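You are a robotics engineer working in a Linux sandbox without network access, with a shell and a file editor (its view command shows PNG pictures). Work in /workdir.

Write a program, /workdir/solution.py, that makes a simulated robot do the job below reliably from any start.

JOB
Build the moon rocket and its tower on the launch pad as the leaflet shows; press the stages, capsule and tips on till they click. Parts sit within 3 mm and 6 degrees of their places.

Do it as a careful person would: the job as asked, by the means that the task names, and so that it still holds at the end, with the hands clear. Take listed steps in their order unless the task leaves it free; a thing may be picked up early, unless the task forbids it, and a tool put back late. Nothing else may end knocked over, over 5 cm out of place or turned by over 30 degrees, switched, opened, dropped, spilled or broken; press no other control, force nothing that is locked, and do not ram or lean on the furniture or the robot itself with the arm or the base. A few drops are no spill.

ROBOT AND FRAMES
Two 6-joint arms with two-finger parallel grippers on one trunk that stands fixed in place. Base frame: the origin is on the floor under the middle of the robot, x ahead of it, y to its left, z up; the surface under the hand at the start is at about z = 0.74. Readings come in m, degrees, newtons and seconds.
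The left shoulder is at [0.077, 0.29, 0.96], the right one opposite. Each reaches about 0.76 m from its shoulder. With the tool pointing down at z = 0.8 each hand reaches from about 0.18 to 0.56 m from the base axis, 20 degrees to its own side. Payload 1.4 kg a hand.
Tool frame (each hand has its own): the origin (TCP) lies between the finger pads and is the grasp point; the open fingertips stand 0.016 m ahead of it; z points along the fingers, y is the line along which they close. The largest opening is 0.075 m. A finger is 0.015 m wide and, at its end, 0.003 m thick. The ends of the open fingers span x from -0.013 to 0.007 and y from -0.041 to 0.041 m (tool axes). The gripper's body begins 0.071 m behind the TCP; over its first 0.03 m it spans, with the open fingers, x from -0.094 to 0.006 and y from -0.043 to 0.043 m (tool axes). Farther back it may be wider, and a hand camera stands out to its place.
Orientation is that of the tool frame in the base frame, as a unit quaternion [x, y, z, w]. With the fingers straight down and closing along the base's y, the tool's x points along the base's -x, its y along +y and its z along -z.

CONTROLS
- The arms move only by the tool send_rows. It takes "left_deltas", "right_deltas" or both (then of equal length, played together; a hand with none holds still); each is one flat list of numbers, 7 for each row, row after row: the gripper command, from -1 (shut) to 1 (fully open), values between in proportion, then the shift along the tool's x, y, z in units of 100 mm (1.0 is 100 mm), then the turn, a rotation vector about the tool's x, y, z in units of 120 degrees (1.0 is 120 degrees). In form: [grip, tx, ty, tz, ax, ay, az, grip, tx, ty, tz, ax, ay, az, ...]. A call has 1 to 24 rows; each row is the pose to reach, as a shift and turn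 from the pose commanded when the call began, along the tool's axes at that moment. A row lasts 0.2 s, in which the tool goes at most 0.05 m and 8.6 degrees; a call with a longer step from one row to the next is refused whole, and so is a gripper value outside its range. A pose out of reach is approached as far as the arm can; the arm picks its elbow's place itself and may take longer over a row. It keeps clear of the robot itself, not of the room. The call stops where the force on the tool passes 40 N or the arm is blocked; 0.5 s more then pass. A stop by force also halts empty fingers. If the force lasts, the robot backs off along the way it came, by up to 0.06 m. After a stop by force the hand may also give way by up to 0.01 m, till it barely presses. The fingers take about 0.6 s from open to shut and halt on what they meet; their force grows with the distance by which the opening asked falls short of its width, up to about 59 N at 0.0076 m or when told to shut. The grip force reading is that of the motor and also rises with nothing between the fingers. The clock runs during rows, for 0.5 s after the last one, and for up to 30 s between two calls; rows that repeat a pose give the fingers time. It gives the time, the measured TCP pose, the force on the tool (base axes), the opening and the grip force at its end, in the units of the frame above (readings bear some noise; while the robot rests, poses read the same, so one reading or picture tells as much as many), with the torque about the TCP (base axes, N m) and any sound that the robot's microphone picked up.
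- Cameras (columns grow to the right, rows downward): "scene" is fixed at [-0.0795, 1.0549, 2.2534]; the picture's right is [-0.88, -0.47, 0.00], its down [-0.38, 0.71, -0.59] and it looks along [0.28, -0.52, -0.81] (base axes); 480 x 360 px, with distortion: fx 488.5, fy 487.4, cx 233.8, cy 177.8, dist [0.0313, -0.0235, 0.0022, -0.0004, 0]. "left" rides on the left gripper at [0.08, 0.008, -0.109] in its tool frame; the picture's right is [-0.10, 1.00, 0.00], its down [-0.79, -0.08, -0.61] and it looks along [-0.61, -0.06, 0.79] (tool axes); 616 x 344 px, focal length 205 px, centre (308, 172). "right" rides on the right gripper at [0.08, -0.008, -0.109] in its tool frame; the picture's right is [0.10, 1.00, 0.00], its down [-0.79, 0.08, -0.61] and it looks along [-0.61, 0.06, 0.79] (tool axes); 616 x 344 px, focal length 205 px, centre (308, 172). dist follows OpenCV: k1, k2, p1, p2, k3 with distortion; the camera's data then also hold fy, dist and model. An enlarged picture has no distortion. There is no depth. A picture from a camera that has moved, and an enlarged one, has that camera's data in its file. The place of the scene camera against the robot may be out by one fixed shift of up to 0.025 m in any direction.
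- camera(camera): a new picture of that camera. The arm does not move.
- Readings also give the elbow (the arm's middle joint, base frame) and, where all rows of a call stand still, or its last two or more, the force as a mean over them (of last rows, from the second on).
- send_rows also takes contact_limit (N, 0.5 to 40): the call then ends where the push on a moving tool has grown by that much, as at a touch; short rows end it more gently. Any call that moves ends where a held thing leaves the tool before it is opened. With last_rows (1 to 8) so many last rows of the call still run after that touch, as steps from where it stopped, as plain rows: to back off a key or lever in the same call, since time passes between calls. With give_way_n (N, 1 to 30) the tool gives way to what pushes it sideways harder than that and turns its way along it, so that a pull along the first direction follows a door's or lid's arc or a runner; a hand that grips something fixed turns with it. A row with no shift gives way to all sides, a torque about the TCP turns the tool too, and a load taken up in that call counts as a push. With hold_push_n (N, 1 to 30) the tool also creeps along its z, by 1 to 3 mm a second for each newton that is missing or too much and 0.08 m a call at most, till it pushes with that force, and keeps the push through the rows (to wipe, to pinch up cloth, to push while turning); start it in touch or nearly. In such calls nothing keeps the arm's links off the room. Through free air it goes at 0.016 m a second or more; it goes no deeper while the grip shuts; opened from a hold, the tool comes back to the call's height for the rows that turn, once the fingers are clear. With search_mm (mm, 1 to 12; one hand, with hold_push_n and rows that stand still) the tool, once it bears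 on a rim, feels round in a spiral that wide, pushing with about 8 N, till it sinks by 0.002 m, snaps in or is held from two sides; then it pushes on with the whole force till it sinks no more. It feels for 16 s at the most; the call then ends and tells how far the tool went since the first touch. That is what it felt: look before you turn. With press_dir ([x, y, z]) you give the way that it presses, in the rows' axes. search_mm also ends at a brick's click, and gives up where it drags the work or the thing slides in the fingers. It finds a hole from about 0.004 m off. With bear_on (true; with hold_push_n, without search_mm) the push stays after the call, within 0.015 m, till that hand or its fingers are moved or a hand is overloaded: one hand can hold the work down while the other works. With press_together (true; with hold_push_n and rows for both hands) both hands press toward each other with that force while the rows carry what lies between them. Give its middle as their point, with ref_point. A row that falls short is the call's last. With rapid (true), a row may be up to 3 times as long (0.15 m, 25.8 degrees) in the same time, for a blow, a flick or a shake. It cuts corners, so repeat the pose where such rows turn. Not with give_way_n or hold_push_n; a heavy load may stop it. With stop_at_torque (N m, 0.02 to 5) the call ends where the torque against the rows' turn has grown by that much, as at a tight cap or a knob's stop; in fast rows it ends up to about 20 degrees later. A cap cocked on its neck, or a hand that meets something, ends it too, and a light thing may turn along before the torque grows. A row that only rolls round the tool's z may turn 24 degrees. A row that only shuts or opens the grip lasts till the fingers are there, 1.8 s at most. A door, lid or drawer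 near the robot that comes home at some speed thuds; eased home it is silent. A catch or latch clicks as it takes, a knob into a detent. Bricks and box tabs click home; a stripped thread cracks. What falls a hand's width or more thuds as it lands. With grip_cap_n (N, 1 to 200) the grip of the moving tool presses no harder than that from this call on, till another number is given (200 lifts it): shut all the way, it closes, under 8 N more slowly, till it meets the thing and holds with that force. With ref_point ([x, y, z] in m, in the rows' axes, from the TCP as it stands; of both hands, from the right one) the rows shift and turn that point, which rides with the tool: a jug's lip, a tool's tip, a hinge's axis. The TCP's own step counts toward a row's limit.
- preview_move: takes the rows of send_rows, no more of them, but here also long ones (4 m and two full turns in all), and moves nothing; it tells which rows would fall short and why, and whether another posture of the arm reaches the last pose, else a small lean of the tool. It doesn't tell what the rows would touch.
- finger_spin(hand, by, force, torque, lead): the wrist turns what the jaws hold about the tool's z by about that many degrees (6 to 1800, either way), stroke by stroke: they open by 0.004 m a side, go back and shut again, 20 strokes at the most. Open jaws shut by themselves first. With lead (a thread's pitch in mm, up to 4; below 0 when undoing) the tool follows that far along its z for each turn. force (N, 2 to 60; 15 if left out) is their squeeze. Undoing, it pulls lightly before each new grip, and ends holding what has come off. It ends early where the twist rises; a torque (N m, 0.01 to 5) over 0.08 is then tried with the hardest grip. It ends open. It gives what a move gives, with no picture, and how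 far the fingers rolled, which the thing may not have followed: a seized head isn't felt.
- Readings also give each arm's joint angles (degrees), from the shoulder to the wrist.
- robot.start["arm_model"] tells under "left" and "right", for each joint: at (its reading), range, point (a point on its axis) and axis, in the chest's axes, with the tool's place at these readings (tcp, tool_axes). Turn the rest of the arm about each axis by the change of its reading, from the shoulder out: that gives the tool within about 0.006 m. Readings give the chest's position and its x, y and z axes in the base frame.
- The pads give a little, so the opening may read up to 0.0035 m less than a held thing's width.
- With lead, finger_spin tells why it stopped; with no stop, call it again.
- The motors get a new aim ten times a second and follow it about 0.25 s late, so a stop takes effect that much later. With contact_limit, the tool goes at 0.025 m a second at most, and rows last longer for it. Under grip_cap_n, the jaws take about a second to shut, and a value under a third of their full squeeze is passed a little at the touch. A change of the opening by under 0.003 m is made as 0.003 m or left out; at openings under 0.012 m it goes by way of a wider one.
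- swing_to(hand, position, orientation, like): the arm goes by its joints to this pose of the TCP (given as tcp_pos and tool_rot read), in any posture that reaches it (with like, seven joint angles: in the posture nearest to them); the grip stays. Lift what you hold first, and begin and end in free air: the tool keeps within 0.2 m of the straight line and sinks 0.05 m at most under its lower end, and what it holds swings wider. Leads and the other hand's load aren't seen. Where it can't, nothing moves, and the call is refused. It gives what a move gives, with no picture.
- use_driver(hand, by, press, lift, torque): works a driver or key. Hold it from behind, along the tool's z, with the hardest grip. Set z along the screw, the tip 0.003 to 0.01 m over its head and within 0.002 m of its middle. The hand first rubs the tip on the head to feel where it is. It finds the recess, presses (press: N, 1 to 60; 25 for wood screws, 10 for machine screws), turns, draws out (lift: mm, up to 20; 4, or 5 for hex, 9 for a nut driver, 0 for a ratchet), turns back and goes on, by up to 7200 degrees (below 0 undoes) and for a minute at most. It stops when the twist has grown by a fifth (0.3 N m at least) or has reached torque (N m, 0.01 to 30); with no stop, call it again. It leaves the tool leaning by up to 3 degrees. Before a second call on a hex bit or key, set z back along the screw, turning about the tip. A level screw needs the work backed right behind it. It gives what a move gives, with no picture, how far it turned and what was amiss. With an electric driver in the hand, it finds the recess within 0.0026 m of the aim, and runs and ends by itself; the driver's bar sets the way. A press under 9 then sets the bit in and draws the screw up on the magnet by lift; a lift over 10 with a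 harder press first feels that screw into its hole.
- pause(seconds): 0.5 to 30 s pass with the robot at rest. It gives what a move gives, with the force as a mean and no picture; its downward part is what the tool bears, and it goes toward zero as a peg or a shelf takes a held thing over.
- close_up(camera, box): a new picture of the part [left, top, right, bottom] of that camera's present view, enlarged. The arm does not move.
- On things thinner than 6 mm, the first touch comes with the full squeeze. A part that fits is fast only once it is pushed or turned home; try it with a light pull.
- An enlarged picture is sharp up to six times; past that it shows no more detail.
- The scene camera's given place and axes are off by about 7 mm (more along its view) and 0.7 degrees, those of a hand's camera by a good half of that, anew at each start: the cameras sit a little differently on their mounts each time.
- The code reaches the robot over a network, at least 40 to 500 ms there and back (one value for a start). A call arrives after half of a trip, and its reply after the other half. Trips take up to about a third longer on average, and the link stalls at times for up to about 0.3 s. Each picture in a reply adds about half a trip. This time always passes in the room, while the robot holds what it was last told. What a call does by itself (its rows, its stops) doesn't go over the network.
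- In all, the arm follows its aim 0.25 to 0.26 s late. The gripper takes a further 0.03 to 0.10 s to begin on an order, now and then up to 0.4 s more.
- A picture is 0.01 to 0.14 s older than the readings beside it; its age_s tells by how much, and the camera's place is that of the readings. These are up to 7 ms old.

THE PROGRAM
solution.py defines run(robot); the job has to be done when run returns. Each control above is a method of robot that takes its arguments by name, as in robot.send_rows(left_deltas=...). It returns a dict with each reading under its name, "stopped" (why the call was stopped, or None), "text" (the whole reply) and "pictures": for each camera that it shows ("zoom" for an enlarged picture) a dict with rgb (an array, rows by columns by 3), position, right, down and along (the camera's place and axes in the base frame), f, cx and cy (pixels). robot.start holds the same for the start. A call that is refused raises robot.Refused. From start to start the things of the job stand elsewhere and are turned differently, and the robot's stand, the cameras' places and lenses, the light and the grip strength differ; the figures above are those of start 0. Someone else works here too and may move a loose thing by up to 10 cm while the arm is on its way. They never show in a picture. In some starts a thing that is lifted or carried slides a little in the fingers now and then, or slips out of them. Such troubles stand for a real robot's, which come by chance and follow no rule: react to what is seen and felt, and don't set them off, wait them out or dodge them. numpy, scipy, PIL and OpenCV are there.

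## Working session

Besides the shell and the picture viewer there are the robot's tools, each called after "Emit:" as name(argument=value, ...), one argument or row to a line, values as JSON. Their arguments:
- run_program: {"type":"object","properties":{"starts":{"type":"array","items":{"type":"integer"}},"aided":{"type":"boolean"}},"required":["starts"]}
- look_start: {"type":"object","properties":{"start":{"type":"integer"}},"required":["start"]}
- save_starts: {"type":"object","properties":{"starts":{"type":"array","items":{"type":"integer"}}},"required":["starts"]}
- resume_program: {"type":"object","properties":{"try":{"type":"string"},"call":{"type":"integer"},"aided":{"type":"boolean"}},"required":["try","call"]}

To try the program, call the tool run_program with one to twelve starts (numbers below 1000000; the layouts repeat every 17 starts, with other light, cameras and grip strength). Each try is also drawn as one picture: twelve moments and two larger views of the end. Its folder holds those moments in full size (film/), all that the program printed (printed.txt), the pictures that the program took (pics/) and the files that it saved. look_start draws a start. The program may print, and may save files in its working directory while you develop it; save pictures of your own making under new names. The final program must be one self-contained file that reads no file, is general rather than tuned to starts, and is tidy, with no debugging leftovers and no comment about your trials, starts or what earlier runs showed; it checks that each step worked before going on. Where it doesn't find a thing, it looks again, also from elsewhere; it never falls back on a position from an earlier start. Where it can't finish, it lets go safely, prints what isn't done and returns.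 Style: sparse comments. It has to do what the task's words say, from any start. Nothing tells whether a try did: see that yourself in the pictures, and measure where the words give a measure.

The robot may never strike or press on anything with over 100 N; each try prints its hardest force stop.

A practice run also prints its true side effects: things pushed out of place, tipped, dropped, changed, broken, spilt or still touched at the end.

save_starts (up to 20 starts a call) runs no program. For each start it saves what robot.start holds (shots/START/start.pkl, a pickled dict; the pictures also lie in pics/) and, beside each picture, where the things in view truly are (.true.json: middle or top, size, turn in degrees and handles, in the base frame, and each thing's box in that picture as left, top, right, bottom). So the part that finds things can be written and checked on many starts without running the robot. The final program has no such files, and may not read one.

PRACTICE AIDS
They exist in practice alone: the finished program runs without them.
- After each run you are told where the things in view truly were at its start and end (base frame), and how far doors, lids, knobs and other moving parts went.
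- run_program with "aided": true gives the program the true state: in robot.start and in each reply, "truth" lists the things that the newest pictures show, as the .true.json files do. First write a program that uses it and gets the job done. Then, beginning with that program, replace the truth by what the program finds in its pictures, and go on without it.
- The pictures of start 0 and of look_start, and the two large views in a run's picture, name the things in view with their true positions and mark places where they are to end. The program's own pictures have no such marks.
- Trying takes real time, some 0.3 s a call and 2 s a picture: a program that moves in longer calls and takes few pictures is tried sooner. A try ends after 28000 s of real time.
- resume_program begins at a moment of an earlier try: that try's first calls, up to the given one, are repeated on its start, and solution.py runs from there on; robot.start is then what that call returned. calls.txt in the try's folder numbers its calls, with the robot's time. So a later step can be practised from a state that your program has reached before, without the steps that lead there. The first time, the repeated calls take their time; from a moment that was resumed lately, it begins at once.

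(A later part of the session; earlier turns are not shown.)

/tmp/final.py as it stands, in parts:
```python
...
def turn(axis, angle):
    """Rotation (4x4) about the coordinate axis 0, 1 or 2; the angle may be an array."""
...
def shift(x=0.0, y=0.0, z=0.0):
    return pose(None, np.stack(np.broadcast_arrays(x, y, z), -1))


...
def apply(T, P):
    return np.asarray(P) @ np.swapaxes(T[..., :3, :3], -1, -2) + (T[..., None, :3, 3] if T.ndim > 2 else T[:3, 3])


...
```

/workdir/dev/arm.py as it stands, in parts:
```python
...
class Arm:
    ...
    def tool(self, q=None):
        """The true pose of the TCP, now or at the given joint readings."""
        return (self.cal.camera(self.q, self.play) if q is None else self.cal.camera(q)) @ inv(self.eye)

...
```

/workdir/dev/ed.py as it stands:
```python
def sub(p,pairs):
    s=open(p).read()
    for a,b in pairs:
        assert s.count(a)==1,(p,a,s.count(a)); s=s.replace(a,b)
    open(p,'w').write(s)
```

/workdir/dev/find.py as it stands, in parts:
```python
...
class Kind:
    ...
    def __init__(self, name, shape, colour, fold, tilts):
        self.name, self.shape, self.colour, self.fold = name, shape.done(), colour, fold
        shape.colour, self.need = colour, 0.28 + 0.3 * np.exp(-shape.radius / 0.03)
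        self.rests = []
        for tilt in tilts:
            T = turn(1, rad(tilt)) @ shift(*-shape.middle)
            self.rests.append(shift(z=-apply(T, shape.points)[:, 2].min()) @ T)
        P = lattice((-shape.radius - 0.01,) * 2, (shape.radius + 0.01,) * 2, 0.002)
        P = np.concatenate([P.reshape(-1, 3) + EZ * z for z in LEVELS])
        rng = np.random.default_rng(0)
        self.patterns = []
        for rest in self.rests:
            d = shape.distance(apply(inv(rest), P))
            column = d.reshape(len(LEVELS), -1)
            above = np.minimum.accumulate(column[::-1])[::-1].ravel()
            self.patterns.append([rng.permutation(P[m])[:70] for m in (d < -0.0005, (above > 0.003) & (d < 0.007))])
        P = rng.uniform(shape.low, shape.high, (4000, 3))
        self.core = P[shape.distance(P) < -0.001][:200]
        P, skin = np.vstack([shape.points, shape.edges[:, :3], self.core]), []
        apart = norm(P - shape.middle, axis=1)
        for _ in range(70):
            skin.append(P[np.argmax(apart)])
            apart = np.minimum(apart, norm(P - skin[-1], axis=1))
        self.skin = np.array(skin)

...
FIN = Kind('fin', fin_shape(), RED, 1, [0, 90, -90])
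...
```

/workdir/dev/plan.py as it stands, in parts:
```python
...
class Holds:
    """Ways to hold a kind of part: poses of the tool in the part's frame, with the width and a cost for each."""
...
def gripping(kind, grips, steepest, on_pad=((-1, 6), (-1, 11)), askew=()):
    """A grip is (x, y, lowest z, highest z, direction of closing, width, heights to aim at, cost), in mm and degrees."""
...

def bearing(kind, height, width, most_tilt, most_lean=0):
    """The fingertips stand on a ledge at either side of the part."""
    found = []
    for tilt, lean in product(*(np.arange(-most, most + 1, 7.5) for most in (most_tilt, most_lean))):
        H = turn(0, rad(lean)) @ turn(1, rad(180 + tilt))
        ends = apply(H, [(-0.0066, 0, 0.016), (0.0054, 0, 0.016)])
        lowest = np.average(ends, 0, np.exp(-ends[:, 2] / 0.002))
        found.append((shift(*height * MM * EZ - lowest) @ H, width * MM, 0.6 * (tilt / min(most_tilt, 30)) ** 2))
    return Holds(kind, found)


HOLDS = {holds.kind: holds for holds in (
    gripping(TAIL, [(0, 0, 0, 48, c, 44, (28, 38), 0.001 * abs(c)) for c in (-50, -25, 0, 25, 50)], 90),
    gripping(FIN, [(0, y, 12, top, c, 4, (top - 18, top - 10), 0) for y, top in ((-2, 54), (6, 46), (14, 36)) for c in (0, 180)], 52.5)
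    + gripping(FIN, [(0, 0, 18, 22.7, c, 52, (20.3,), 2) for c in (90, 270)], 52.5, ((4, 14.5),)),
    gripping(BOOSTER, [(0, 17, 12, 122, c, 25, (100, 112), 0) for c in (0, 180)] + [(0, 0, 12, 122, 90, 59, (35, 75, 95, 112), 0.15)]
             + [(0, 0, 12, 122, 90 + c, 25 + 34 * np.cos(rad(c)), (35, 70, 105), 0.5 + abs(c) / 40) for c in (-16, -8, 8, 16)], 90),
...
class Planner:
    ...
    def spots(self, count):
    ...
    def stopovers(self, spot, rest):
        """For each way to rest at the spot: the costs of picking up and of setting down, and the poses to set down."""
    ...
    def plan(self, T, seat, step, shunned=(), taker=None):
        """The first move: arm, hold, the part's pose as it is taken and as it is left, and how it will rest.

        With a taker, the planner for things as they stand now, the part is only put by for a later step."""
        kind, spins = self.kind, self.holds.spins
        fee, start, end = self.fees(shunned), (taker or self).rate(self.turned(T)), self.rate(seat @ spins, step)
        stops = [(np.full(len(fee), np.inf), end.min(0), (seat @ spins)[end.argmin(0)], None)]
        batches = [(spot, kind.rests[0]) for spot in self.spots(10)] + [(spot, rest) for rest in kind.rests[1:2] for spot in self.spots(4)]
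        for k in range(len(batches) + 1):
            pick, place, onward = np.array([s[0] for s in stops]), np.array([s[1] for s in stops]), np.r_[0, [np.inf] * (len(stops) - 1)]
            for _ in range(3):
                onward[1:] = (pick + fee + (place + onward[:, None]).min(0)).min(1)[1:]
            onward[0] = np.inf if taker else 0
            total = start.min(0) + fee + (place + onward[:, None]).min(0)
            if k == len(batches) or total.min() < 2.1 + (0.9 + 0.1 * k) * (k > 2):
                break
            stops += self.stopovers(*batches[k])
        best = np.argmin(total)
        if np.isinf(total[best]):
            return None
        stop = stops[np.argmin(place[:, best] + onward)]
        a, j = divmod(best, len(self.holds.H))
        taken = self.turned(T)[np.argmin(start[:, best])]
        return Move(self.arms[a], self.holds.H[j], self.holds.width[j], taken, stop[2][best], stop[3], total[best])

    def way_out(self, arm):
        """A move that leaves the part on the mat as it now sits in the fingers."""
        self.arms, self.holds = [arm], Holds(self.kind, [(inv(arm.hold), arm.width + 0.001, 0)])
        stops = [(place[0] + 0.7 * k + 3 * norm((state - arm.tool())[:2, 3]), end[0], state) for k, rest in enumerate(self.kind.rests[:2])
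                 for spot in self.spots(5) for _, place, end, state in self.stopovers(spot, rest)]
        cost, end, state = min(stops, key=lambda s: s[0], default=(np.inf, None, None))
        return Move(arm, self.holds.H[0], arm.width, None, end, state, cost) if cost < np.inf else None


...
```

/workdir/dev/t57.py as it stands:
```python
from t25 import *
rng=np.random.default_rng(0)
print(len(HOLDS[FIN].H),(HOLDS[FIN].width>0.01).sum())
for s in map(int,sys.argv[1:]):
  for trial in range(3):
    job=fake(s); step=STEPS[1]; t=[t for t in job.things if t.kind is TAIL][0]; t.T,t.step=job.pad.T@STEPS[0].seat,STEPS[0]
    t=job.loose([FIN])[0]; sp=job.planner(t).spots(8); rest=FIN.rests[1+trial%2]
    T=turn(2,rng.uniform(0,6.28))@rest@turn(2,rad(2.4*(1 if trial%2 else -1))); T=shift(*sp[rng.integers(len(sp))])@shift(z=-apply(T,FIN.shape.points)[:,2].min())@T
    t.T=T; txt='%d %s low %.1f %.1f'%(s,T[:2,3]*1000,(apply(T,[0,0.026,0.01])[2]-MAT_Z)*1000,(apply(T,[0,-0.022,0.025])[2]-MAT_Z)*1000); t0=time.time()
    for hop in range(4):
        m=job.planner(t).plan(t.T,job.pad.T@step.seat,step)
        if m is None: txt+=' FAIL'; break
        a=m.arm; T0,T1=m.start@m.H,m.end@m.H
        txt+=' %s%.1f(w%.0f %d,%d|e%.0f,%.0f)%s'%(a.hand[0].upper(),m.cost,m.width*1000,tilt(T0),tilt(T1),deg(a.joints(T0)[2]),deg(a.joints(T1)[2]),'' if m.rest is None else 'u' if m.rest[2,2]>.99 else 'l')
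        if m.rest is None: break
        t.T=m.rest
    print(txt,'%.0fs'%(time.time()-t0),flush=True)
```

```bash
cd /workdir/dev; cat arm.py; cat t25.py; cat t58.py t59.py
```

```text
from room import *

STIFFNESS = np.array([80.0, 80, 80, 10.5, 10.5, 10.5])
DRAG = rad([[-0.27, -1.0, -0.56, -0.42, -0.38, -0.35], [0.29, 0.72, 0.42, 0.42, 0.4, 0.35]])
OPEN, SQUEEZE = 0.075, 24
WIDTH, HEIGHT, FOCAL = 616, 344, 205


class Setback(Exception):
    """A move went wrong; it is planned anew."""


class Impasse(Exception):
    """The job cannot be finished."""


class Arm:
    """One arm, driven in joint space; q is where the joints are, aim where they are told to be."""

    def __init__(self, robot, hand):
        self.robot, self.hand = robot, hand
        self.cal, self.eye = Calibration(hand), MOUNT[hand]
        self.q = read_joints(robot.start, hand)
        self.aim, self.play = self.q.copy(), np.zeros(6)
        self.opening, self.width = OPEN, robot.start[hand + '_width']
        self.force, self.clicked, self.stopped = np.zeros(3), False, None
        self.held, self.hold, self.cast, self.bias = None, None, np.zeros(2), np.zeros(6)
        self.at_rest, self.doubt = True, 0.0

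    def tool(self, q=None):
        """The true pose of the TCP, now or at the given joint readings."""
        return (self.cal.camera(self.q, self.play) if q is None else self.cal.camera(q)) @ inv(self.eye)

    def joints(self, T):
        """Joint readings that bring the TCP to the true pose T."""
        q = ik(self.hand, inv(self.cal.base()) @ T @ (self.eye @ inv(self.cal.mount())))
        return q - self.cal.bend(q - self.cal.bend(q))

    def take(self, reply, path=()):
        for q in (*path, read_joints(reply, self.hand)):
            self.play = np.clip(self.play + (q - self.q) / PLAY, -1, 1)
            self.q = q
        self.width = reply[self.hand + '_width']
        self.force = np.array(reply.get(self.hand + '_mean force', reply[self.hand + '_contact_force']))
        self.clicked |= any(sound in str(reply.get('heard')) for sound in ('snap', 'click'))
        if reply['stopped']:
            self.aim, self.doubt = self.q.copy(), 4.0
        if 'crash' in str(reply.get('heard')):
            raise Impasse('something has broken')
        if self.held and (self.width < 0.0015 or 'left the tool' in str(reply['stopped'])):
            thing, self.held = self.held, None
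            thing.T, thing.lost = self.tool() @ self.hold, True
            raise Setback('the %s has slipped out of the fingers' % thing.kind.name)

    def send(self, aims, opening=None, **options):
        """One row for each set of joint angles. False if the robot stopped on the way."""
        self.opening = self.opening if opening is None else float(np.clip(opening, 0, OPEN))
        aims = np.clip(aims, Q_MIN, Q_MAX)
        for chunk in np.array_split(aims, (len(aims) + 23) // 24):
            D = inv(fk(self.hand, self.aim)) @ fk(self.hand, chunk)
            rows = np.c_[np.full(len(D), 2 * self.opening / OPEN - 1), D[:, :3, 3] / 0.1, deg(logr(D[:, :3, :3])) / 120]
            try:
                reply = self.robot.send_rows(**{self.hand + '_deltas': rows.ravel().tolist()}, **options)
            except self.robot.Refused as why:
                raise Setback('a move was refused: %s' % why)
            far = np.abs(chunk[-1] - self.aim).max() > rad(4) and norm(reply[self.hand + '_contact_force']) < 5
            self.aim, self.at_rest, self.stopped = chunk[-1], False, reply['stopped']
            self.take(reply, chunk[:-1] + read_joints(reply, self.hand) - chunk[-1] if far and not reply['stopped'] else ())
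            if self.stopped:
                self.rest()
                return False
        return True

    def follow(self, path, speed=0.04, opening=None, free=True, **options):
        """Along a polyline of joint angles, at so many m a row, easing in and out and allowing for friction."""
        nodes = np.vstack([self.q, path])
        dense = np.vstack([nodes[:1]] + [np.linspace(a, b, 13)[1:] for a, b in zip(nodes, nodes[1:])])
        T = fk(self.hand, dense)
        step = inv(T[:-1]) @ T[1:]
        length = np.maximum(norm(step[:, :3, 3], axis=1), norm(logr(step[:, :3, :3]), axis=1) * 0.04 / rad(7))
        along = np.r_[0, np.cumsum(length + 1e-9)]
        count = int(np.ceil(along[-1] / speed + 2))
        k = np.arange(count)
        pace = np.minimum(1, np.minimum((k + 0.7) / 2, (count - k - 0.5) / 2.5))
        at = np.cumsum(pace) / pace.sum() * along[-1]
        qs = np.stack([np.interp(at, along, column) for column in dense.T], 1)
        self.bias = self.bias * np.exp(-np.abs(qs[-1] - self.q).max() / rad(25))
        lead, aims = self.aim - self.q, []
        for a, b in zip(np.vstack([self.q, qs]), qs):
            wanted = np.where(b > a, DRAG[1], DRAG[0]) + self.bias
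            lead = lead + (wanted - lead) * np.minimum(1, np.abs(b - a) / rad(0.05))
            aims.append(b + lead)
        done = self.send(self.spaced(aims), opening, **options)
        if done and free:
            # A stop leaves the robot's aim unknown; it is learnt from how the next moves end.
            self.doubt /= 1 + self.doubt
            self.aim = self.aim - self.doubt * (qs[-1] - self.q)
            self.bias = np.clip(self.bias + 0.4 * (1 - self.doubt) * (qs[-1] - self.q), -rad(1), rad(1))
        return done

    def travel(self, way):
        """Through free air. Ending well off means that the robot's aim is not the one kept here."""
        done = self.follow(way, 0.03 if self.held else 0.04)
        off = gap(self.tool(), self.tool(way[-1]))
        if done and (norm(off[:3]) > 0.013 or norm(off[3:]) > rad(1.5)):
            self.aim, self.doubt = self.aim - 0.8 * (way[-1] - self.q), 1.0
            done = self.follow(way[-1:], 0.02)
        return done

    def spaced(self, aims):
        """The same aims, with rows put in where a step would be too long."""
        out = [self.aim]
        for aim in aims:
            step = gap(fk(self.hand, out[-1]), fk(self.hand, aim))
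            n = int(max(norm(step[:3]) / 0.047, norm(step[3:]) / rad(8.1)) + 1)
            out += list(np.linspace(out[-1], aim, n + 1)[1:])
        return np.array(out[1:])

    def line(self, T, speed=0.02, opening=None, free=True):
        A = self.tool()
        step = gap(A, T)
        count = int(norm(step[:3]) / 0.015) + 1
        path = self.joints(np.array([moved(A, step * k / count) for k in range(1, count + 1)]))
        path = path[~np.isnan(path).any(1)]
        return len(path) > 0 and self.follow(path + self.slack(path[-1]), speed, opening, free)

    def reach(self, T, speed):
        """A straight move that has to arrive."""
        for _ in range(2):
            if not self.line(T, speed):
                break
            if norm(gap(self.tool(), T)[:3]) < 0.007:
                return
        raise Setback('the %s hand did not get there' % self.hand)

    def settle(self, T, within, tries=3):
        """Each short move ends a little off anew, the more so as the arm is stretched."""
        for k in range(tries):
            allowed = within * 1.3 ** k * np.interp(self.q[2], rad([36, 45, 65]), (3.5, 1.6, 1))
            if norm(gap(self.tool(), T) * np.repeat([1, 0.04], 3)) > allowed:
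                self.line(T, 0.006)

    def feel_down(self, T, height):
        """Lowers the hand toward the pose till it is held back, then eases off."""
        for z in np.arange(height, -0.012, -0.006):
            self.line(shift(z=z) @ T, 0.004, free=False)
            above = (self.tool() - T)[2, 3]
            if above > z + 0.006:
                return self.line(shift(z=above - 0.002) @ T, 0.003, free=False)

    def push(self, T, forces, point=None, opening=None):
        """Aims so far beyond the pose that the point, or else what is held, presses with each of the forces in turn."""
        q = self.joints(T)
        if np.isnan(q).any():
            raise Setback('the %s hand cannot press there' % self.hand)
        J = jacobian(self.hand, q, (T @ self.hold)[:3, 3] if point is None else point)
        down, forces = np.linalg.solve(J, -np.eye(6)[2]), np.array(forces)
        lead = DRAG.mean(0) + np.clip(down / 0.5, -1, 1) * np.diff(DRAG, axis=0) / 2 * (forces[:, 2:] < 0)
        return self.send(self.spaced(q + forces @ J[:3] / STIFFNESS + lead + self.bias), opening)

    def slack(self, q):
        """What a joint has to go beyond q for its link to get there."""
        return -self.cal.p[24:30] * np.sign(q - self.q - self.cal.p[24:30] * self.play)

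    def grip(self, opening, rows=2):
        return self.send([self.aim] * rows, opening, grip_cap_n=SQUEEZE)

    def rest(self):
        for _ in range(0 if self.at_rest else 5):
            before = self.q
            self.take(self.robot.pause(seconds=0.5))
            if np.abs(self.q - before).max() < rad(0.15):
                break
        self.at_rest = True

    def picture(self, centre=(WIDTH / 2, HEIGHT / 2), zoom=1.0):
        self.rest()
        if zoom < 1.05:
            picture = self.robot.camera(camera=self.hand)['pictures'][self.hand]
        else:
            half = np.array([WIDTH, HEIGHT]) / zoom / 2
            centre = np.clip(centre, half, (WIDTH, HEIGHT) - half)
            picture = self.robot.close_up(camera=self.hand, box=[*(centre - half).tolist(), *(centre + half).tolist()])['pictures']['zoom']
        view = View(picture, self.cal.camera(self.q, self.play), self.cast)
        view.near = [(gripper_shape(self.width), view.T @ inv(self.eye), -0.0015)]
        return view

    def pixels(self, P, C=None):
        P = apply(inv(self.cal.camera(self.q, self.play) if C is None else C), P)
        return P[..., :2] / np.maximum(P[..., 2:], 0.01) * FOCAL + (WIDTH / 2, HEIGHT / 2)

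    def look(self, P, margin=8, most=6.0):
        """The most enlarged picture that holds the points."""
        uv = np.clip(self.pixels(P), 0, (WIDTH, HEIGHT))
        low, high = uv.min(0) - margin, uv.max(0) + margin
        return self.picture((low + high) / 2, min(most, *((WIDTH, HEIGHT) / (high - low))))

    def tiles(self):
        return [self.picture((u, v), 2.2) for v in (78, 200) for u in (173, 443)]

    def recalibrate(self, views):
        """Sharpens the calibration by the mat's grid, where these fresh pictures show it."""
        found = grid_pose(views, views[0].T)
        if found and norm(gap(views[0].T, found[0])[3:]) < rad(1.5):
            self.cal.seen.append((self.q, self.play, *found))
            self.cal.fit()
        return [v.posed(self.cal.camera(self.q, self.play)) for v in views]

    def calibrate(self, stops):
        """First calibration from the pictures of several stops. Returns those pictures, placed by the grid."""
        grids = [None] * len(stops)
        for k in [*range(len(stops))] * 2:
            q, play, views = stops[k]
            found = None if grids[k] else grid_pose(views, self.cal.camera(q, play))
            if found and (found[1] > 0.02 or self.cal.seen):
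                grids[k] = found
                self.cal.seen.append((q, play, *found))
                self.cal.fit(True)
        out = []
        for (q, play, views), found in zip(stops, grids):
            C = self.cal.camera(q, play)
            error = gap(C, found[0] if found else C)
            out += [v.posed(moved(C, np.r_[wrap(error[:2], 0.01), error[2:]])) for v in views]
        fingers, bare = gripper_shape(self.width), [v.posed(np.eye(4)) for v in out[:12]]
        for v in bare:
            v.near = []
        steps = sorted(lattice((-0.01, -0.008), (0.011, 0.009), 0.004).reshape(-1, 3) @ self.eye[:3, :3], key=norm)
        self.eye = inv(fit_round(fingers, inv(self.eye), 0.68, steps, bare, (0.004,) * 3 + (0.012,) * 3, 0.005).T)
        self.cast = colour_cast(out)
        for v in out:
            v.cast, v.near = self.cast, [(fingers, v.T @ inv(self.eye), -0.0015)]
        return out

    def shift_frame(self, step):
        self.cal.seen = [(q, play, shift(*step) @ C, *rest) for q, play, C, *rest in self.cal.seen]
        self.cal.p[:2] += step
        self.cal.mean[:2] += step
import os; os.environ['OMP_NUM_THREADS']=os.environ['OPENBLAS_NUM_THREADS']='1'
import sys,pickle,time
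from job import *
np.set_printoptions(precision=0,suppress=True,linewidth=200)
K={k.name:k for k in KIT}
def fake(s):
    f,R0,cals,eyes=pickle.load(open(f'/tmp/fd{s}.pkl','rb')); R=Room(R0.low); R.leaflet=[(LEAFLET,T) for _,T in R0.leaflet]; R.fixtures+=R0.fixtures[2:]
    job=Job.__new__(Job); job.room=R; job.arms=[]; job.things=[]; job.last=None
    for h in BASE:
        a=Arm.__new__(Arm); a.hand=h; a.cal=cals[h]; a.eye=eyes[h]; a.q=PARK[h]; a.play=np.zeros(6); a.opening=a.width=0.05; a.held=None; job.arms.append(a)
    for n,T in f:
        t=Thing(K[n],K[n].resting(T,R)); t.lost=False; job.things.append(t)
        if K[n] in STANDS: R.fixtures.append((STANDS[K[n]],t.T))
        if K[n] is PAD: job.pad=t
    return job
tilt=lambda T:deg(np.arccos(-T[2,2]))*(1 if T[2,0]>0 else -1)
def chain(job,verbose=False):
    out=[]
    for step in STEPS:
        txt=step.kind.name.split()[-1 if step.kind in(TIP,TOWER) else 0]+':'; worst=0
        for hop in range(9):
            t,m=next((o for o in job.options(step,[]) if o[1]),(None,None))
            if m is None: txt+='FAIL'; worst=99; t=job.loose([step.kind])[0]; break
            if t is not job.last: txt+=' %s%s'%('' if t.kind is step.kind else '<'+t.kind.name+'>',t.T[:2,3]*1000); worst+=10*(t.kind is not step.kind)
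            job.last=t
            a=m.arm; T0,T1=m.start@m.H,m.end@m.H; worst=max(worst,m.cost)
            a.held=None; a.opening=a.width=m.width+0.01; ok=job.space(a).route(a,a.joints(T0@shift(z=-BACK))) is not None
            a.q=a.joints(shift(z=LIFT+0.01)@T0@shift(z=-.025)); a.held=t; a.hold=inv(m.H); a.opening=a.width=m.width
            ok2=not np.isnan(a.q).any() and job.space(a,t).route(a,a.joints(shift(z=step.rise)@T1 if m.rest is None else shift(z=LIFT+0.01)@T1@shift(z=-.025))) is not None; a.q=PARK[a.hand]; a.held=None
            worst+=10*(not ok or not ok2)
            txt+=' %s%.1f(%d,%d|e%.0f,%.0f)%s%s%s'%(a.hand[0].upper(),m.cost,tilt(T0),tilt(T1),deg(a.joints(T0)[2]),deg(a.joints(T1)[2]),'' if ok else '!in','' if ok2 else '!out','' if m.rest is None else 'u' if m.rest[2,2]>.99 else 'l')
            if m.rest is None: break
            t.T=m.rest
        t.T,t.step=job.pad.T@step.seat,step
        if step.clicks:
            m=job.planner(t,LEDGES).visit(t.T,step)
            txt+=' V'+('%s%.1f(%d,e%.0f)'%(m.arm.hand[0],m.cost,tilt(m.start@m.H),deg(m.arm.joints(m.start@m.H)[2])) if m else 'FAIL')
            if not m or m.cost>3: worst=99
        if worst>5.5 or verbose: out.append(txt)
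    return out
if __name__=='__main__':
    for s in map(int,sys.argv[1:]):
        t0=time.time(); job=fake(s); print(s,'pad',job.pad.T[:2,3]*1000,'mat',job.room.low*1000,*chain(job),'%.0fs'%(time.time()-t0),sep='\n   ' if 0 else ' | ',flush=True)
from t25 import *
np.set_printoptions(precision=1)
T=FIN.rests[1]@turn(2,rad(-2.4)); T=shift(z=-apply(T,FIN.shape.points)[:,2].min())@T
for pad in ((4,14.5),(4.5,15),(5,15.5)):
  Hs=gripping(FIN, [(0, 0, 18, 22.7, c, 52, (20.3,), 2) for c in (90,270)], 90, (pad,))
  for H in Hs.H:
    if (T@H)[2,2]<-0.25:
      out=[]
      for S in (T,np.eye(4)):
        P=hand_points(S@H,0.054); z=P[:,2]-HAND[:,3]; k=np.argmin(z); out.append('%4.0f: %5.1f at %s tip %.1f'%(tilt(S@H),z[k]*1000,HAND[k,:3]*1000,z[HAND[:,2]>0.01].min()*1000))
      if 30<abs(tilt(T@H))<62: print(pad,*out,sep=' | ')
from t25 import *
np.set_printoptions(precision=1)
job=fake(3); t=job.loose([FIN])[0]; pl=job.planner(t); sp=pl.spots(8); Hs=HOLDS[FIN]; wide=Hs.width>0.01
for yaw in range(0,360,30):
    T=turn(2,rad(yaw))@FIN.rests[1]@turn(2,rad(-2.4)); T=shift(*sp[0])@shift(z=-apply(T,FIN.shape.points)[:,2].min())@T
    c=pl.rate(T[None]).reshape(2,-1)
    print(yaw,[('LR'[a],round(tilt(T@Hs.H[j])),round(c[a,j],1)) for a,j in zip(*np.nonzero(np.isfinite(c)))][:12])
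print(sp[0])
```

```bash
cd /workdir/dev; diff old8/find.py find.py; grep -l "fd{" t*.py; head -c 1500 t24.py; echo; python3 t58.py | head -40; python3 t59.py
```

```text
43c43,44
<         if raised or inset.min() < 0 < inset.max() or abs(np.arccos(rest[2, 2]) - np.arccos(T[2, 2].clip(-1, 1))) > rad(7):
---
>         odd = abs(np.arccos(rest[2, 2]) - np.arccos(T[2, 2].clip(-1, 1))) > rad(7) or self.fold == 1 and rest[2, 2] < 0.99
>         if raised or odd or inset.min() < 0 < inset.max():
63c64
< FIN = Kind('fin', fin_shape(), RED, 1, [0])
---
> FIN = Kind('fin', fin_shape(), RED, 1, [0, 90, -90])
t25.py
t3.py
t5.py
t6.py
t7.py
t8.py
t9.py
import devrun
from devrun import *
import glob
fs=sorted(glob.glob('../runs/033_start35/pics/*zoom.json'),key=lambda f:int(os.path.basename(f).split('_')[0]))
for k,f in enumerate([fs[-1],fs[-4],fs[-5],fs[-13]]):
    j=json.load(open(f)); j['rgb']=cv2.imread(f[:-4]+'png')[:,:,::-1]
    C=np.eye(4); C[:3,:3]=np.array([j['right'],j['down'],j['along']]).T; C[:3,3]=j['position']
    v=View(j,C,np.zeros(2)); v.near=[]
    red=(v.rgb[...,0]>2.0*v.rgb[...,1])
    p=v.on_plane(np.array([v.w/2,v.h/2]),0.91)-0.0175*EZ
    best=max((fit_pose(TIP.shape,shift(*p+(x,y,z)),[v],(0.004,0.004,0.006,0.1,0.1,0.01),0.004) for x in (-0.003,0,0.003) for y in (-0.003,0,0.003) for z in (-0.008,0,0.008)),key=lambda f:f.score)
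    print('%.2f'%best.score,best.count)
    cv2.imwrite('/tmp/o%d.png'%k,tools.draw(v,[(TIP.shape,best.T)],1,0.8,()))

(4, 14.5) |   30:  -6.8 at [-7.9  1.4 16. ] tip -6.8 |  -60:   0.7 at [  91.  -14. -137.] tip 17.6
(4, 14.5) |   38:  -8.0 at [-7.9  1.4 16. ] tip -8.0 |  -52:  17.5 at [ 4.5 -1.4 16. ] tip 17.5
(4, 14.5) |   45: -22.4 at [-88.8   6.2 -53. ] tip -9.0 |  -45:  17.4 at [ 4.5 -1.4 16. ] tip 17.4
(4, 14.5) |   53: -37.0 at [-88.8   6.2 -53. ] tip -10.2 |  -38:  17.3 at [ 4.5 -1.4 16. ] tip 17.3
(4, 14.5) |   60: -51.1 at [-88.8   6.2 -53. ] tip -11.5 |  -30:  17.3 at [ 4.5 -1.4 16. ] tip 17.3
(4, 14.5) |  -60: -17.1 at [  91.  -14. -137.] tip -0.8 |   30:  11.6 at [-7.9 -1.4 16. ] tip 11.6
(4, 14.5) |  -53:  -0.9 at [ 4.5 -1.4 16. ] tip -0.9 |   38:  10.4 at [-7.9 -1.4 16. ] tip 10.4
(4, 14.5) |  -45:  -1.0 at [ 4.5 -1.4 16. ] tip -1.0 |   45:  -3.8 at [-88.8  -6.2 -53. ] tip 9.4
(4, 14.5) |  -38:  -1.1 at [ 4.5 -1.4 16. ] tip -1.1 |   52: -18.4 at [-88.8  -6.2 -53. ] tip 8.2
(4, 14.5) |  -30:  -1.1 at [ 4.5 -1.4 16. ] tip -1.1 |   60: -32.5 at [-88.8  -6.2 -53. ] tip 6.9
(4.5, 15) |   30:  -6.6 at [-7.9  1.4 16. ] tip -6.6 |  -60:   1.4 at [  91.  -14. -137.] tip 18.3
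(4.5, 15) |   38:  -7.9 at [-7.9  1.4 16. ] tip -7.9 |  -52:  18.2 at [ 4.5 -1.4 16. ] tip 18.2
(4.5, 15) |   45: -22.4 at [-88.8   6.2 -53. ] tip -9.0 |  -45:  18.1 at [ 4.5 -1.4 16. ] tip 18.1
(4.5, 15) |   53: -37.1 at [-88.8   6.2 -53. ] tip -10.3 |  -38:  18.0 at [ 4.5 -1.4 16. ] tip 18.0
(4.5, 15) |   60: -51.3 at [-88.8   6.2 -53. ] tip -11.7 |  -30:  18.0 at [ 4.5 -1.4 16. ] tip 18.0
(4.5, 15) |  -60: -16.4 at [  91.  -14. -137.] tip -0.1 |   30:  11.8 at [-7.9 -1.4 16. ] tip 11.8
(4.5, 15) |  -53:  -0.2 at [ 4.5 -1.4 16. ] tip -0.2 |   38:  10.5 at [-7.9 -1.4 16. ] tip 10.5
(4.5, 15) |  -45:  -0.3 at [ 4.5 -1.4 16. ] tip -0.3 |   45:  -3.8 at [-88.8  -6.2 -53. ] tip 9.4
(4.5, 15) |  -38:  -0.4 at [ 4.5 -1.4 16. ] tip -0.4 |   52: -18.5 at [-88.8  -6.2 -53. ] tip 8.1
(4.5, 15) |  -30:  -0.4 at [ 4.5 -1.4 16. ] tip -0.4 |   60: -32.7 at [-88.8  -6.2 -53. ] tip 6.7
(5, 15.5) |   30:  -6.4 at [-7.9  1.4 16. ] tip -6.4 |  -60:   2.1 at [  91.  -14. -137.] tip 19.0
(5, 15.5) |   38:  -7.8 at [-7.9  1.4 16. ] tip -7.8 |  -52:  18.9 at [ 4.5 -1.4 16. ] tip 18.9
(5, 15.5) |   45: -22.4 at [-88.8   6.2 -53. ] tip -9.0 |  -45:  18.8 at [ 4.5 -1.4 16. ] tip 18.8
(5, 15.5) |   53: -37.2 at [-88.8   6.2 -53. ] tip -10.4 |  -38:  18.7 at [ 4.5 -1.4 16. ] tip 18.7
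(5, 15.5) |   60: -51.4 at [-88.8   6.2 -53. ] tip -11.9 |  -30:  18.6 at [ 4.5 -1.4 16. ] tip 18.6
0 []
30 []
60 [('L', -45, np.float64(9.8)), ('L', -38, np.float64(15.2))]
90 [('L', -45, np.float64(9.2)), ('L', -38, np.float64(9.3))]
120 [('L', -53, np.float64(9.3)), ('L', -45, np.float64(9.3)), ('L', -38, np.float64(9.3)), ('R', -45, np.float64(9.5)), ('R', -38, np.float64(9.6))]
150 [('L', -45, np.float64(10.0)), ('L', -38, np.float64(9.9))]
180 []
210 []
240 []
270 [('R', -53, np.float64(9.5)), ('R', -45, np.float64(9.4)), ('R', -38, np.float64(9.4))]
300 []
330 []
(np.float64(0.33999999999999997), np.float64(-0.21999999999999997), 0.748)
```

```bash
cd /workdir/dev; cat ed.py; cat > e60.py <<'EOF'
from ed import sub
sub('plan.py', '''def bearing(kind, height, width, most_tilt, most_lean=0):
    """The fingertips stand on a ledge at either side of the part."""
    found = []
    for tilt, lean in product(*(np.arange(-most, most + 1, 7.5) for most in (most_tilt, most_lean))):
        H = turn(0, rad(lean)) @ turn(1, rad(180 + tilt))
        ends = apply(H, [(-0.0066, 0, 0.016), (0.0054, 0, 0.016)])
        lowest = np.average(ends, 0, np.exp(-ends[:, 2] / 0.002))
        found.append((shift(*height * MM * EZ - lowest) @ H, width * MM, 0.6 * (tilt / min(most_tilt, 30)) ** 2))
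    return Holds(kind, found)
''', '''def bearing(kind, height, width, most_tilt, most_lean=0):
    """The fingertips stand on a ledge at either side of the part."""
    found = []
    for tilt, lean in product(*(np.arange(-most, most + 1, 7.5) for most in (most_tilt, most_lean))):
        H = turn(0, rad(lean)) @ turn(1, rad(180 + tilt))
        ends = apply(H, [(-0.0066, 0, 0.016), (0.0054, 0, 0.016)])
        lowest = np.average(ends, 0, np.exp(-ends[:, 2] / 0.002))
        found.append((shift(*height * MM * EZ - lowest) @ H, width * MM, 0.6 * (tilt / min(most_tilt, 30)) ** 2))
    return Holds(kind, found)


def lying_flat(kind, z, width):
    """The fingertips stand on the mat at two edges of a thin part that lies on either face."""
    faces = shift(z=z * MM) @ turn(1, rad([90, -90]))
    return Holds(kind, [(F @ turn(2, yaw) @ H, width * MM, 2) for F in faces for yaw in (0, np.pi) for H in bearing(kind, -0.9, 0, 52.5).H])
''')
sub('plan.py', '''    + gripping(FIN, [(0, 0, 18, 22.7, c, 52, (20.3,), 2) for c in (90, 270)], 52.5, ((4, 14.5),)),''', '''    + lying_flat(FIN, 20.3, 52),''')
sub('plan.py', '''[(spot, rest) for rest in kind.rests[1:2] for spot in self.spots(4)]''', '''[(spot, rest) for spot in self.spots(4) for rest in kind.lying]''')
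sub('plan.py', '''        stops = [(place[0] + 0.7 * k + 3 * norm((state - arm.tool())[:2, 3]), end[0], state) for k, rest in enumerate(self.kind.rests[:2])
                 for spot in self.spots(5) for _, place, end, state in self.stopovers(spot, rest)]
''', '''        stops = [(place[0] + 0.7 * (rest[2, 2] < 0.99) + 3 * norm((state - arm.tool())[:2, 3]), end[0], state) for spot in self.spots(5)
                 for rest in self.kind.rests[:1] + self.kind.lying for _, place, end, state in self.stopovers(spot, rest)]
''')
sub('find.py', '''            self.rests.append(shift(z=-apply(T, shape.points)[:, 2].min()) @ T)
''', '''            self.rests.append(shift(z=-apply(T, shape.points)[:, 2].min()) @ T)
        self.lying = self.rests[1:] if fold == 1 else self.rests[1:2]
''')
EOF
python3 e60.py; python3 t59.py; timeout 500 python3 t57.py 0 3 5 8
```

```text
def sub(p,pairs):
    s=open(p).read()
    for a,b in pairs:
        assert s.count(a)==1,(p,a,s.count(a)); s=s.replace(a,b)
    open(p,'w').write(s)
0 []
30 []
60 [('L', -45, np.float64(9.8)), ('L', -38, np.float64(15.2))]
90 [('L', -45, np.float64(9.2)), ('L', -38, np.float64(9.3))]
120 [('L', -53, np.float64(9.3)), ('L', -45, np.float64(9.3)), ('L', -38, np.float64(9.3)), ('R', -45, np.float64(9.5)), ('R', -38, np.float64(9.6))]
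150 [('L', -45, np.float64(10.0)), ('L', -38, np.float64(9.9))]
180 []
210 []
240 []
270 [('R', -53, np.float64(9.5)), ('R', -45, np.float64(9.4)), ('R', -38, np.float64(9.4))]
300 []
330 []
(np.float64(0.33999999999999997), np.float64(-0.21999999999999997), 0.748)
328 30
0 [398. -29.] low 2.0 4.0 R22.6(w52 -37,-37|e126,83)l R7.8(w52 -52,37|e95,86)u L1.3(w4 14,14|e96,65) 7s
0 [417.  57.] low 2.0 4.0 R16.2(w52 -52,37|e113,83)u L1.2(w4 7,7|e80,63) 4s
0 [403. -43.] low 2.0 4.0 FAIL 4s
3 [417. -26.] low 2.0 4.0 FAIL 4s
3 [328. -37.] low 2.0 4.0 FAIL 4s
3 [376. 267.] low 2.0 4.0 FAIL 4s
5 [435.  21.] low 2.0 4.0 FAIL 4s
5 [367. 200.] low 2.0 4.0 FAIL 4s
5 [413. -58.] low 2.0 4.0 FAIL 4s
8 [434. -53.] low 2.0 4.0 R15.9(w52 -52,37|e115,82)u L1.3(w4 22,22|e62,89) 4s
8 [442. -55.] low 2.0 4.0 R16.9(w52 -52,37|e131,98)u L1.4(w4 0,0|e59,82) 4s
8 [ 487. -213.] low 2.0 4.0 R22.8(w52 -37,-37|e127,104)l R7.9(w52 -52,37|e111,82)u L1.3(w4 22,22|e62,89) 8sTraceback (most recent call last):
  File "/workdir/dev/e60.py", line 2, in <module>
    sub('plan.py', '''def bearing(kind, height, width, most_tilt, most_lean=0):
    ~~~^^^^^^^^^^^^^^^^^^^^^^^^^^^^^^^^^^^^^^^^^^^^^^^^^^^^^^^^^^^^^^^^^^^^^^^^
        """The fingertips stand on a ledge at either side of the part."""
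        ^^^^^^^^^^^^^^^^^^^^^^^^^^^^^^^^^^^^^^^^^^^^^^^^^^^^^^^^^^^^^^^^^
    ...<21 lines>...
        return Holds(kind, [(F @ turn(2, yaw) @ H, width * MM, 2) for F in faces for yaw in (0, np.pi) for H in bearing(kind, -0.9, 0, 52.5).H])
        ^^^^^^^^^^^^^^^^^^^^^^^^^^^^^^^^^^^^^^^^^^^^^^^^^^^^^^^^^^^^^^^^^^^^^^^^^^^^^^^^^^^^^^^^^^^^^^^^^^^^^^^^^^^^^^^^^^^^^^^^^^^^^^^^^^^^^^^^
    ''')
    ^^^^
TypeError: sub() takes 2 positional arguments but 3 were given
```

```bash
cd /workdir/dev; cat > ed.py <<'EOF'
def sub(p,pairs,b=None):
    if b is not None: pairs=[(pairs,b)]
    s=open(p).read()
    for a,b in pairs:
        assert s.count(a)==1,(p,a,s.count(a)); s=s.replace(a,b)
    open(p,'w').write(s)
EOF
python3 e60.py; python3 t59.py; timeout 500 python3 t57.py 0 3 5 8
```

```text
0 [('R', -15, np.float64(8.9)), ('R', -8, np.float64(8.8)), ('R', -2, np.float64(8.2)), ('R', 8, np.float64(9.2))]
30 [('R', -15, np.float64(9.0)), ('R', -8, np.float64(8.8)), ('R', -2, np.float64(8.1)), ('R', 8, np.float64(9.1))]
60 [('L', -45, np.float64(5.4)), ('L', -38, np.float64(10.9)), ('R', -15, np.float64(9.0)), ('R', -8, np.float64(8.8)), ('R', -2, np.float64(8.1)), ('R', 8, np.float64(9.1))]
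90 [('L', -45, np.float64(4.9)), ('L', -38, np.float64(4.9)), ('L', -30, np.float64(5.9)), ('R', -53, np.float64(5.6)), ('R', -45, np.float64(5.2)), ('R', -38, np.float64(5.3)), ('R', -30, np.float64(5.4)), ('R', -23, np.float64(8.6)), ('R', -15, np.float64(8.9)), ('R', -8, np.float64(8.9)), ('R', -2, np.float64(8.2)), ('R', 8, np.float64(9.2))]
120 [('L', -53, np.float64(5.0)), ('L', -45, np.float64(4.9)), ('L', -38, np.float64(5.0)), ('L', -30, np.float64(5.5)), ('R', -23, np.float64(9.0)), ('R', -15, np.float64(8.8)), ('R', -8, np.float64(8.9)), ('R', -2, np.float64(8.4)), ('R', 8, np.float64(9.5)), ('R', -45, np.float64(5.2)), ('R', -38, np.float64(5.2)), ('R', -30, np.float64(5.3))]
150 [('L', -45, np.float64(5.6)), ('L', -38, np.float64(5.6)), ('R', -23, np.float64(8.9)), ('R', -15, np.float64(8.9)), ('R', -8, np.float64(8.7)), ('R', -2, np.float64(8.1)), ('R', 8, np.float64(9.1))]
180 [('R', -15, np.float64(8.8)), ('R', -8, np.float64(8.7)), ('R', -2, np.float64(8.1)), ('R', 8, np.float64(9.1))]
210 [('R', -15, np.float64(8.8)), ('R', -8, np.float64(8.7)), ('R', -2, np.float64(8.1)), ('R', 8, np.float64(9.1))]
240 [('L', -45, np.float64(10.8)), ('R', -23, np.float64(8.7)), ('R', -15, np.float64(8.7)), ('R', -8, np.float64(8.7)), ('R', -2, np.float64(8.1)), ('R', 8, np.float64(9.1))]
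270 [('L', -53, np.float64(5.4)), ('L', -45, np.float64(4.9)), ('L', -38, np.float64(4.9)), ('L', -30, np.float64(5.7)), ('R', -15, np.float64(9.1)), ('R', -8, np.float64(8.9)), ('R', -2, np.float64(8.2)), ('R', 8, np.float64(9.3)), ('R', -53, np.float64(5.2)), ('R', -45, np.float64(5.0)), ('R', -38, np.float64(5.1)), ('R', -30, np.float64(5.2))]
300 [('L', -53, np.float64(5.0)), ('L', -45, np.float64(4.9)), ('L', -38, np.float64(4.9)), ('L', -30, np.float64(5.1)), ('R', -45, np.float64(5.2)), ('R', -38, np.float64(5.0)), ('R', -30, np.float64(5.1)), ('R', -23, np.float64(8.4)), ('R', -15, np.float64(8.7)), ('R', -8, np.float64(8.7)), ('R', -2, np.float64(8.1)), ('R', 8, np.float64(9.2))]
330 [('L', -38, np.float64(5.6)), ('L', -30, np.float64(5.7)), ('R', -23, np.float64(8.7)), ('R', -15, np.float64(8.8)), ('R', -8, np.float64(8.7)), ('R', -2, np.float64(8.1)), ('R', 8, np.float64(9.1))]
(np.float64(0.33999999999999997), np.float64(-0.21999999999999997), 0.748)
358 60
0 [398. -29.] low 2.0 4.0 R15.1(w52 -30,-29|e117,75)l R6.4(w52 -52,37|e95,85)u L1.3(w4 14,14|e96,65) 8s
0 [417.  57.] low 2.0 4.0 R10.8(w52 -52,37|e113,83)u L1.2(w4 7,7|e80,63) 4s
0 [403. -43.] low 2.0 4.0 L15.8(w52 -30,-29|e89,113)l R7.1(w52 37,-52|e76,88)u L1.3(w4 14,14|e96,65) 8s
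3 [417. -26.] low 2.0 4.0 L15.7(w52 -37,-37|e101,71)l R7.0(w52 37,-52|e103,103)u R1.2(w4 -29,-29|e97,73) 10s
3 [328. -37.] low 2.0 4.0 L16.4(w52 -37,-37|e79,63)l R7.4(w52 -52,37|e129,115)u R1.7(w4 -22,-22|e133,62) 9s
3 [376. 267.] low 2.0 4.0 L18.6(w52 -2,0|e113,106)l R6.9(w52 -52,37|e69,109)u R1.7(w4 -22,-22|e133,62) 9s
5 [435.  21.] low 2.0 4.0 L15.4(w52 -37,-37|e110,84)l R6.8(w52 -52,37|e122,111)u L1.5(w4 0,0|e57,61) 9s
5 [367. 200.] low 2.0 4.0 L19.9(w52 -15,-15|e133,56)l L7.0(w52 -52,37|e82,65)u L1.3(w4 -22,-22|e62,68) 9s
5 [413. -58.] low 2.0 4.0 L15.3(w52 -37,-37|e98,84)l R6.8(w52 -52,37|e122,111)u L1.5(w4 0,0|e57,61) 9s
8 [434. -53.] low 2.0 4.0 R10.5(w52 -52,37|e115,81)u L1.3(w4 22,22|e62,89) 4s
8 [442. -55.] low 2.0 4.0 R11.5(w52 -52,37|e131,98)u L1.4(w4 0,0|e59,82) 4s
8 [ 487. -213.] low 2.0 4.0 R15.1(w52 -30,-29|e119,100)l R6.5(w52 -52,37|e111,81)u L1.3(w4 22,22|e62,89) 8s
```

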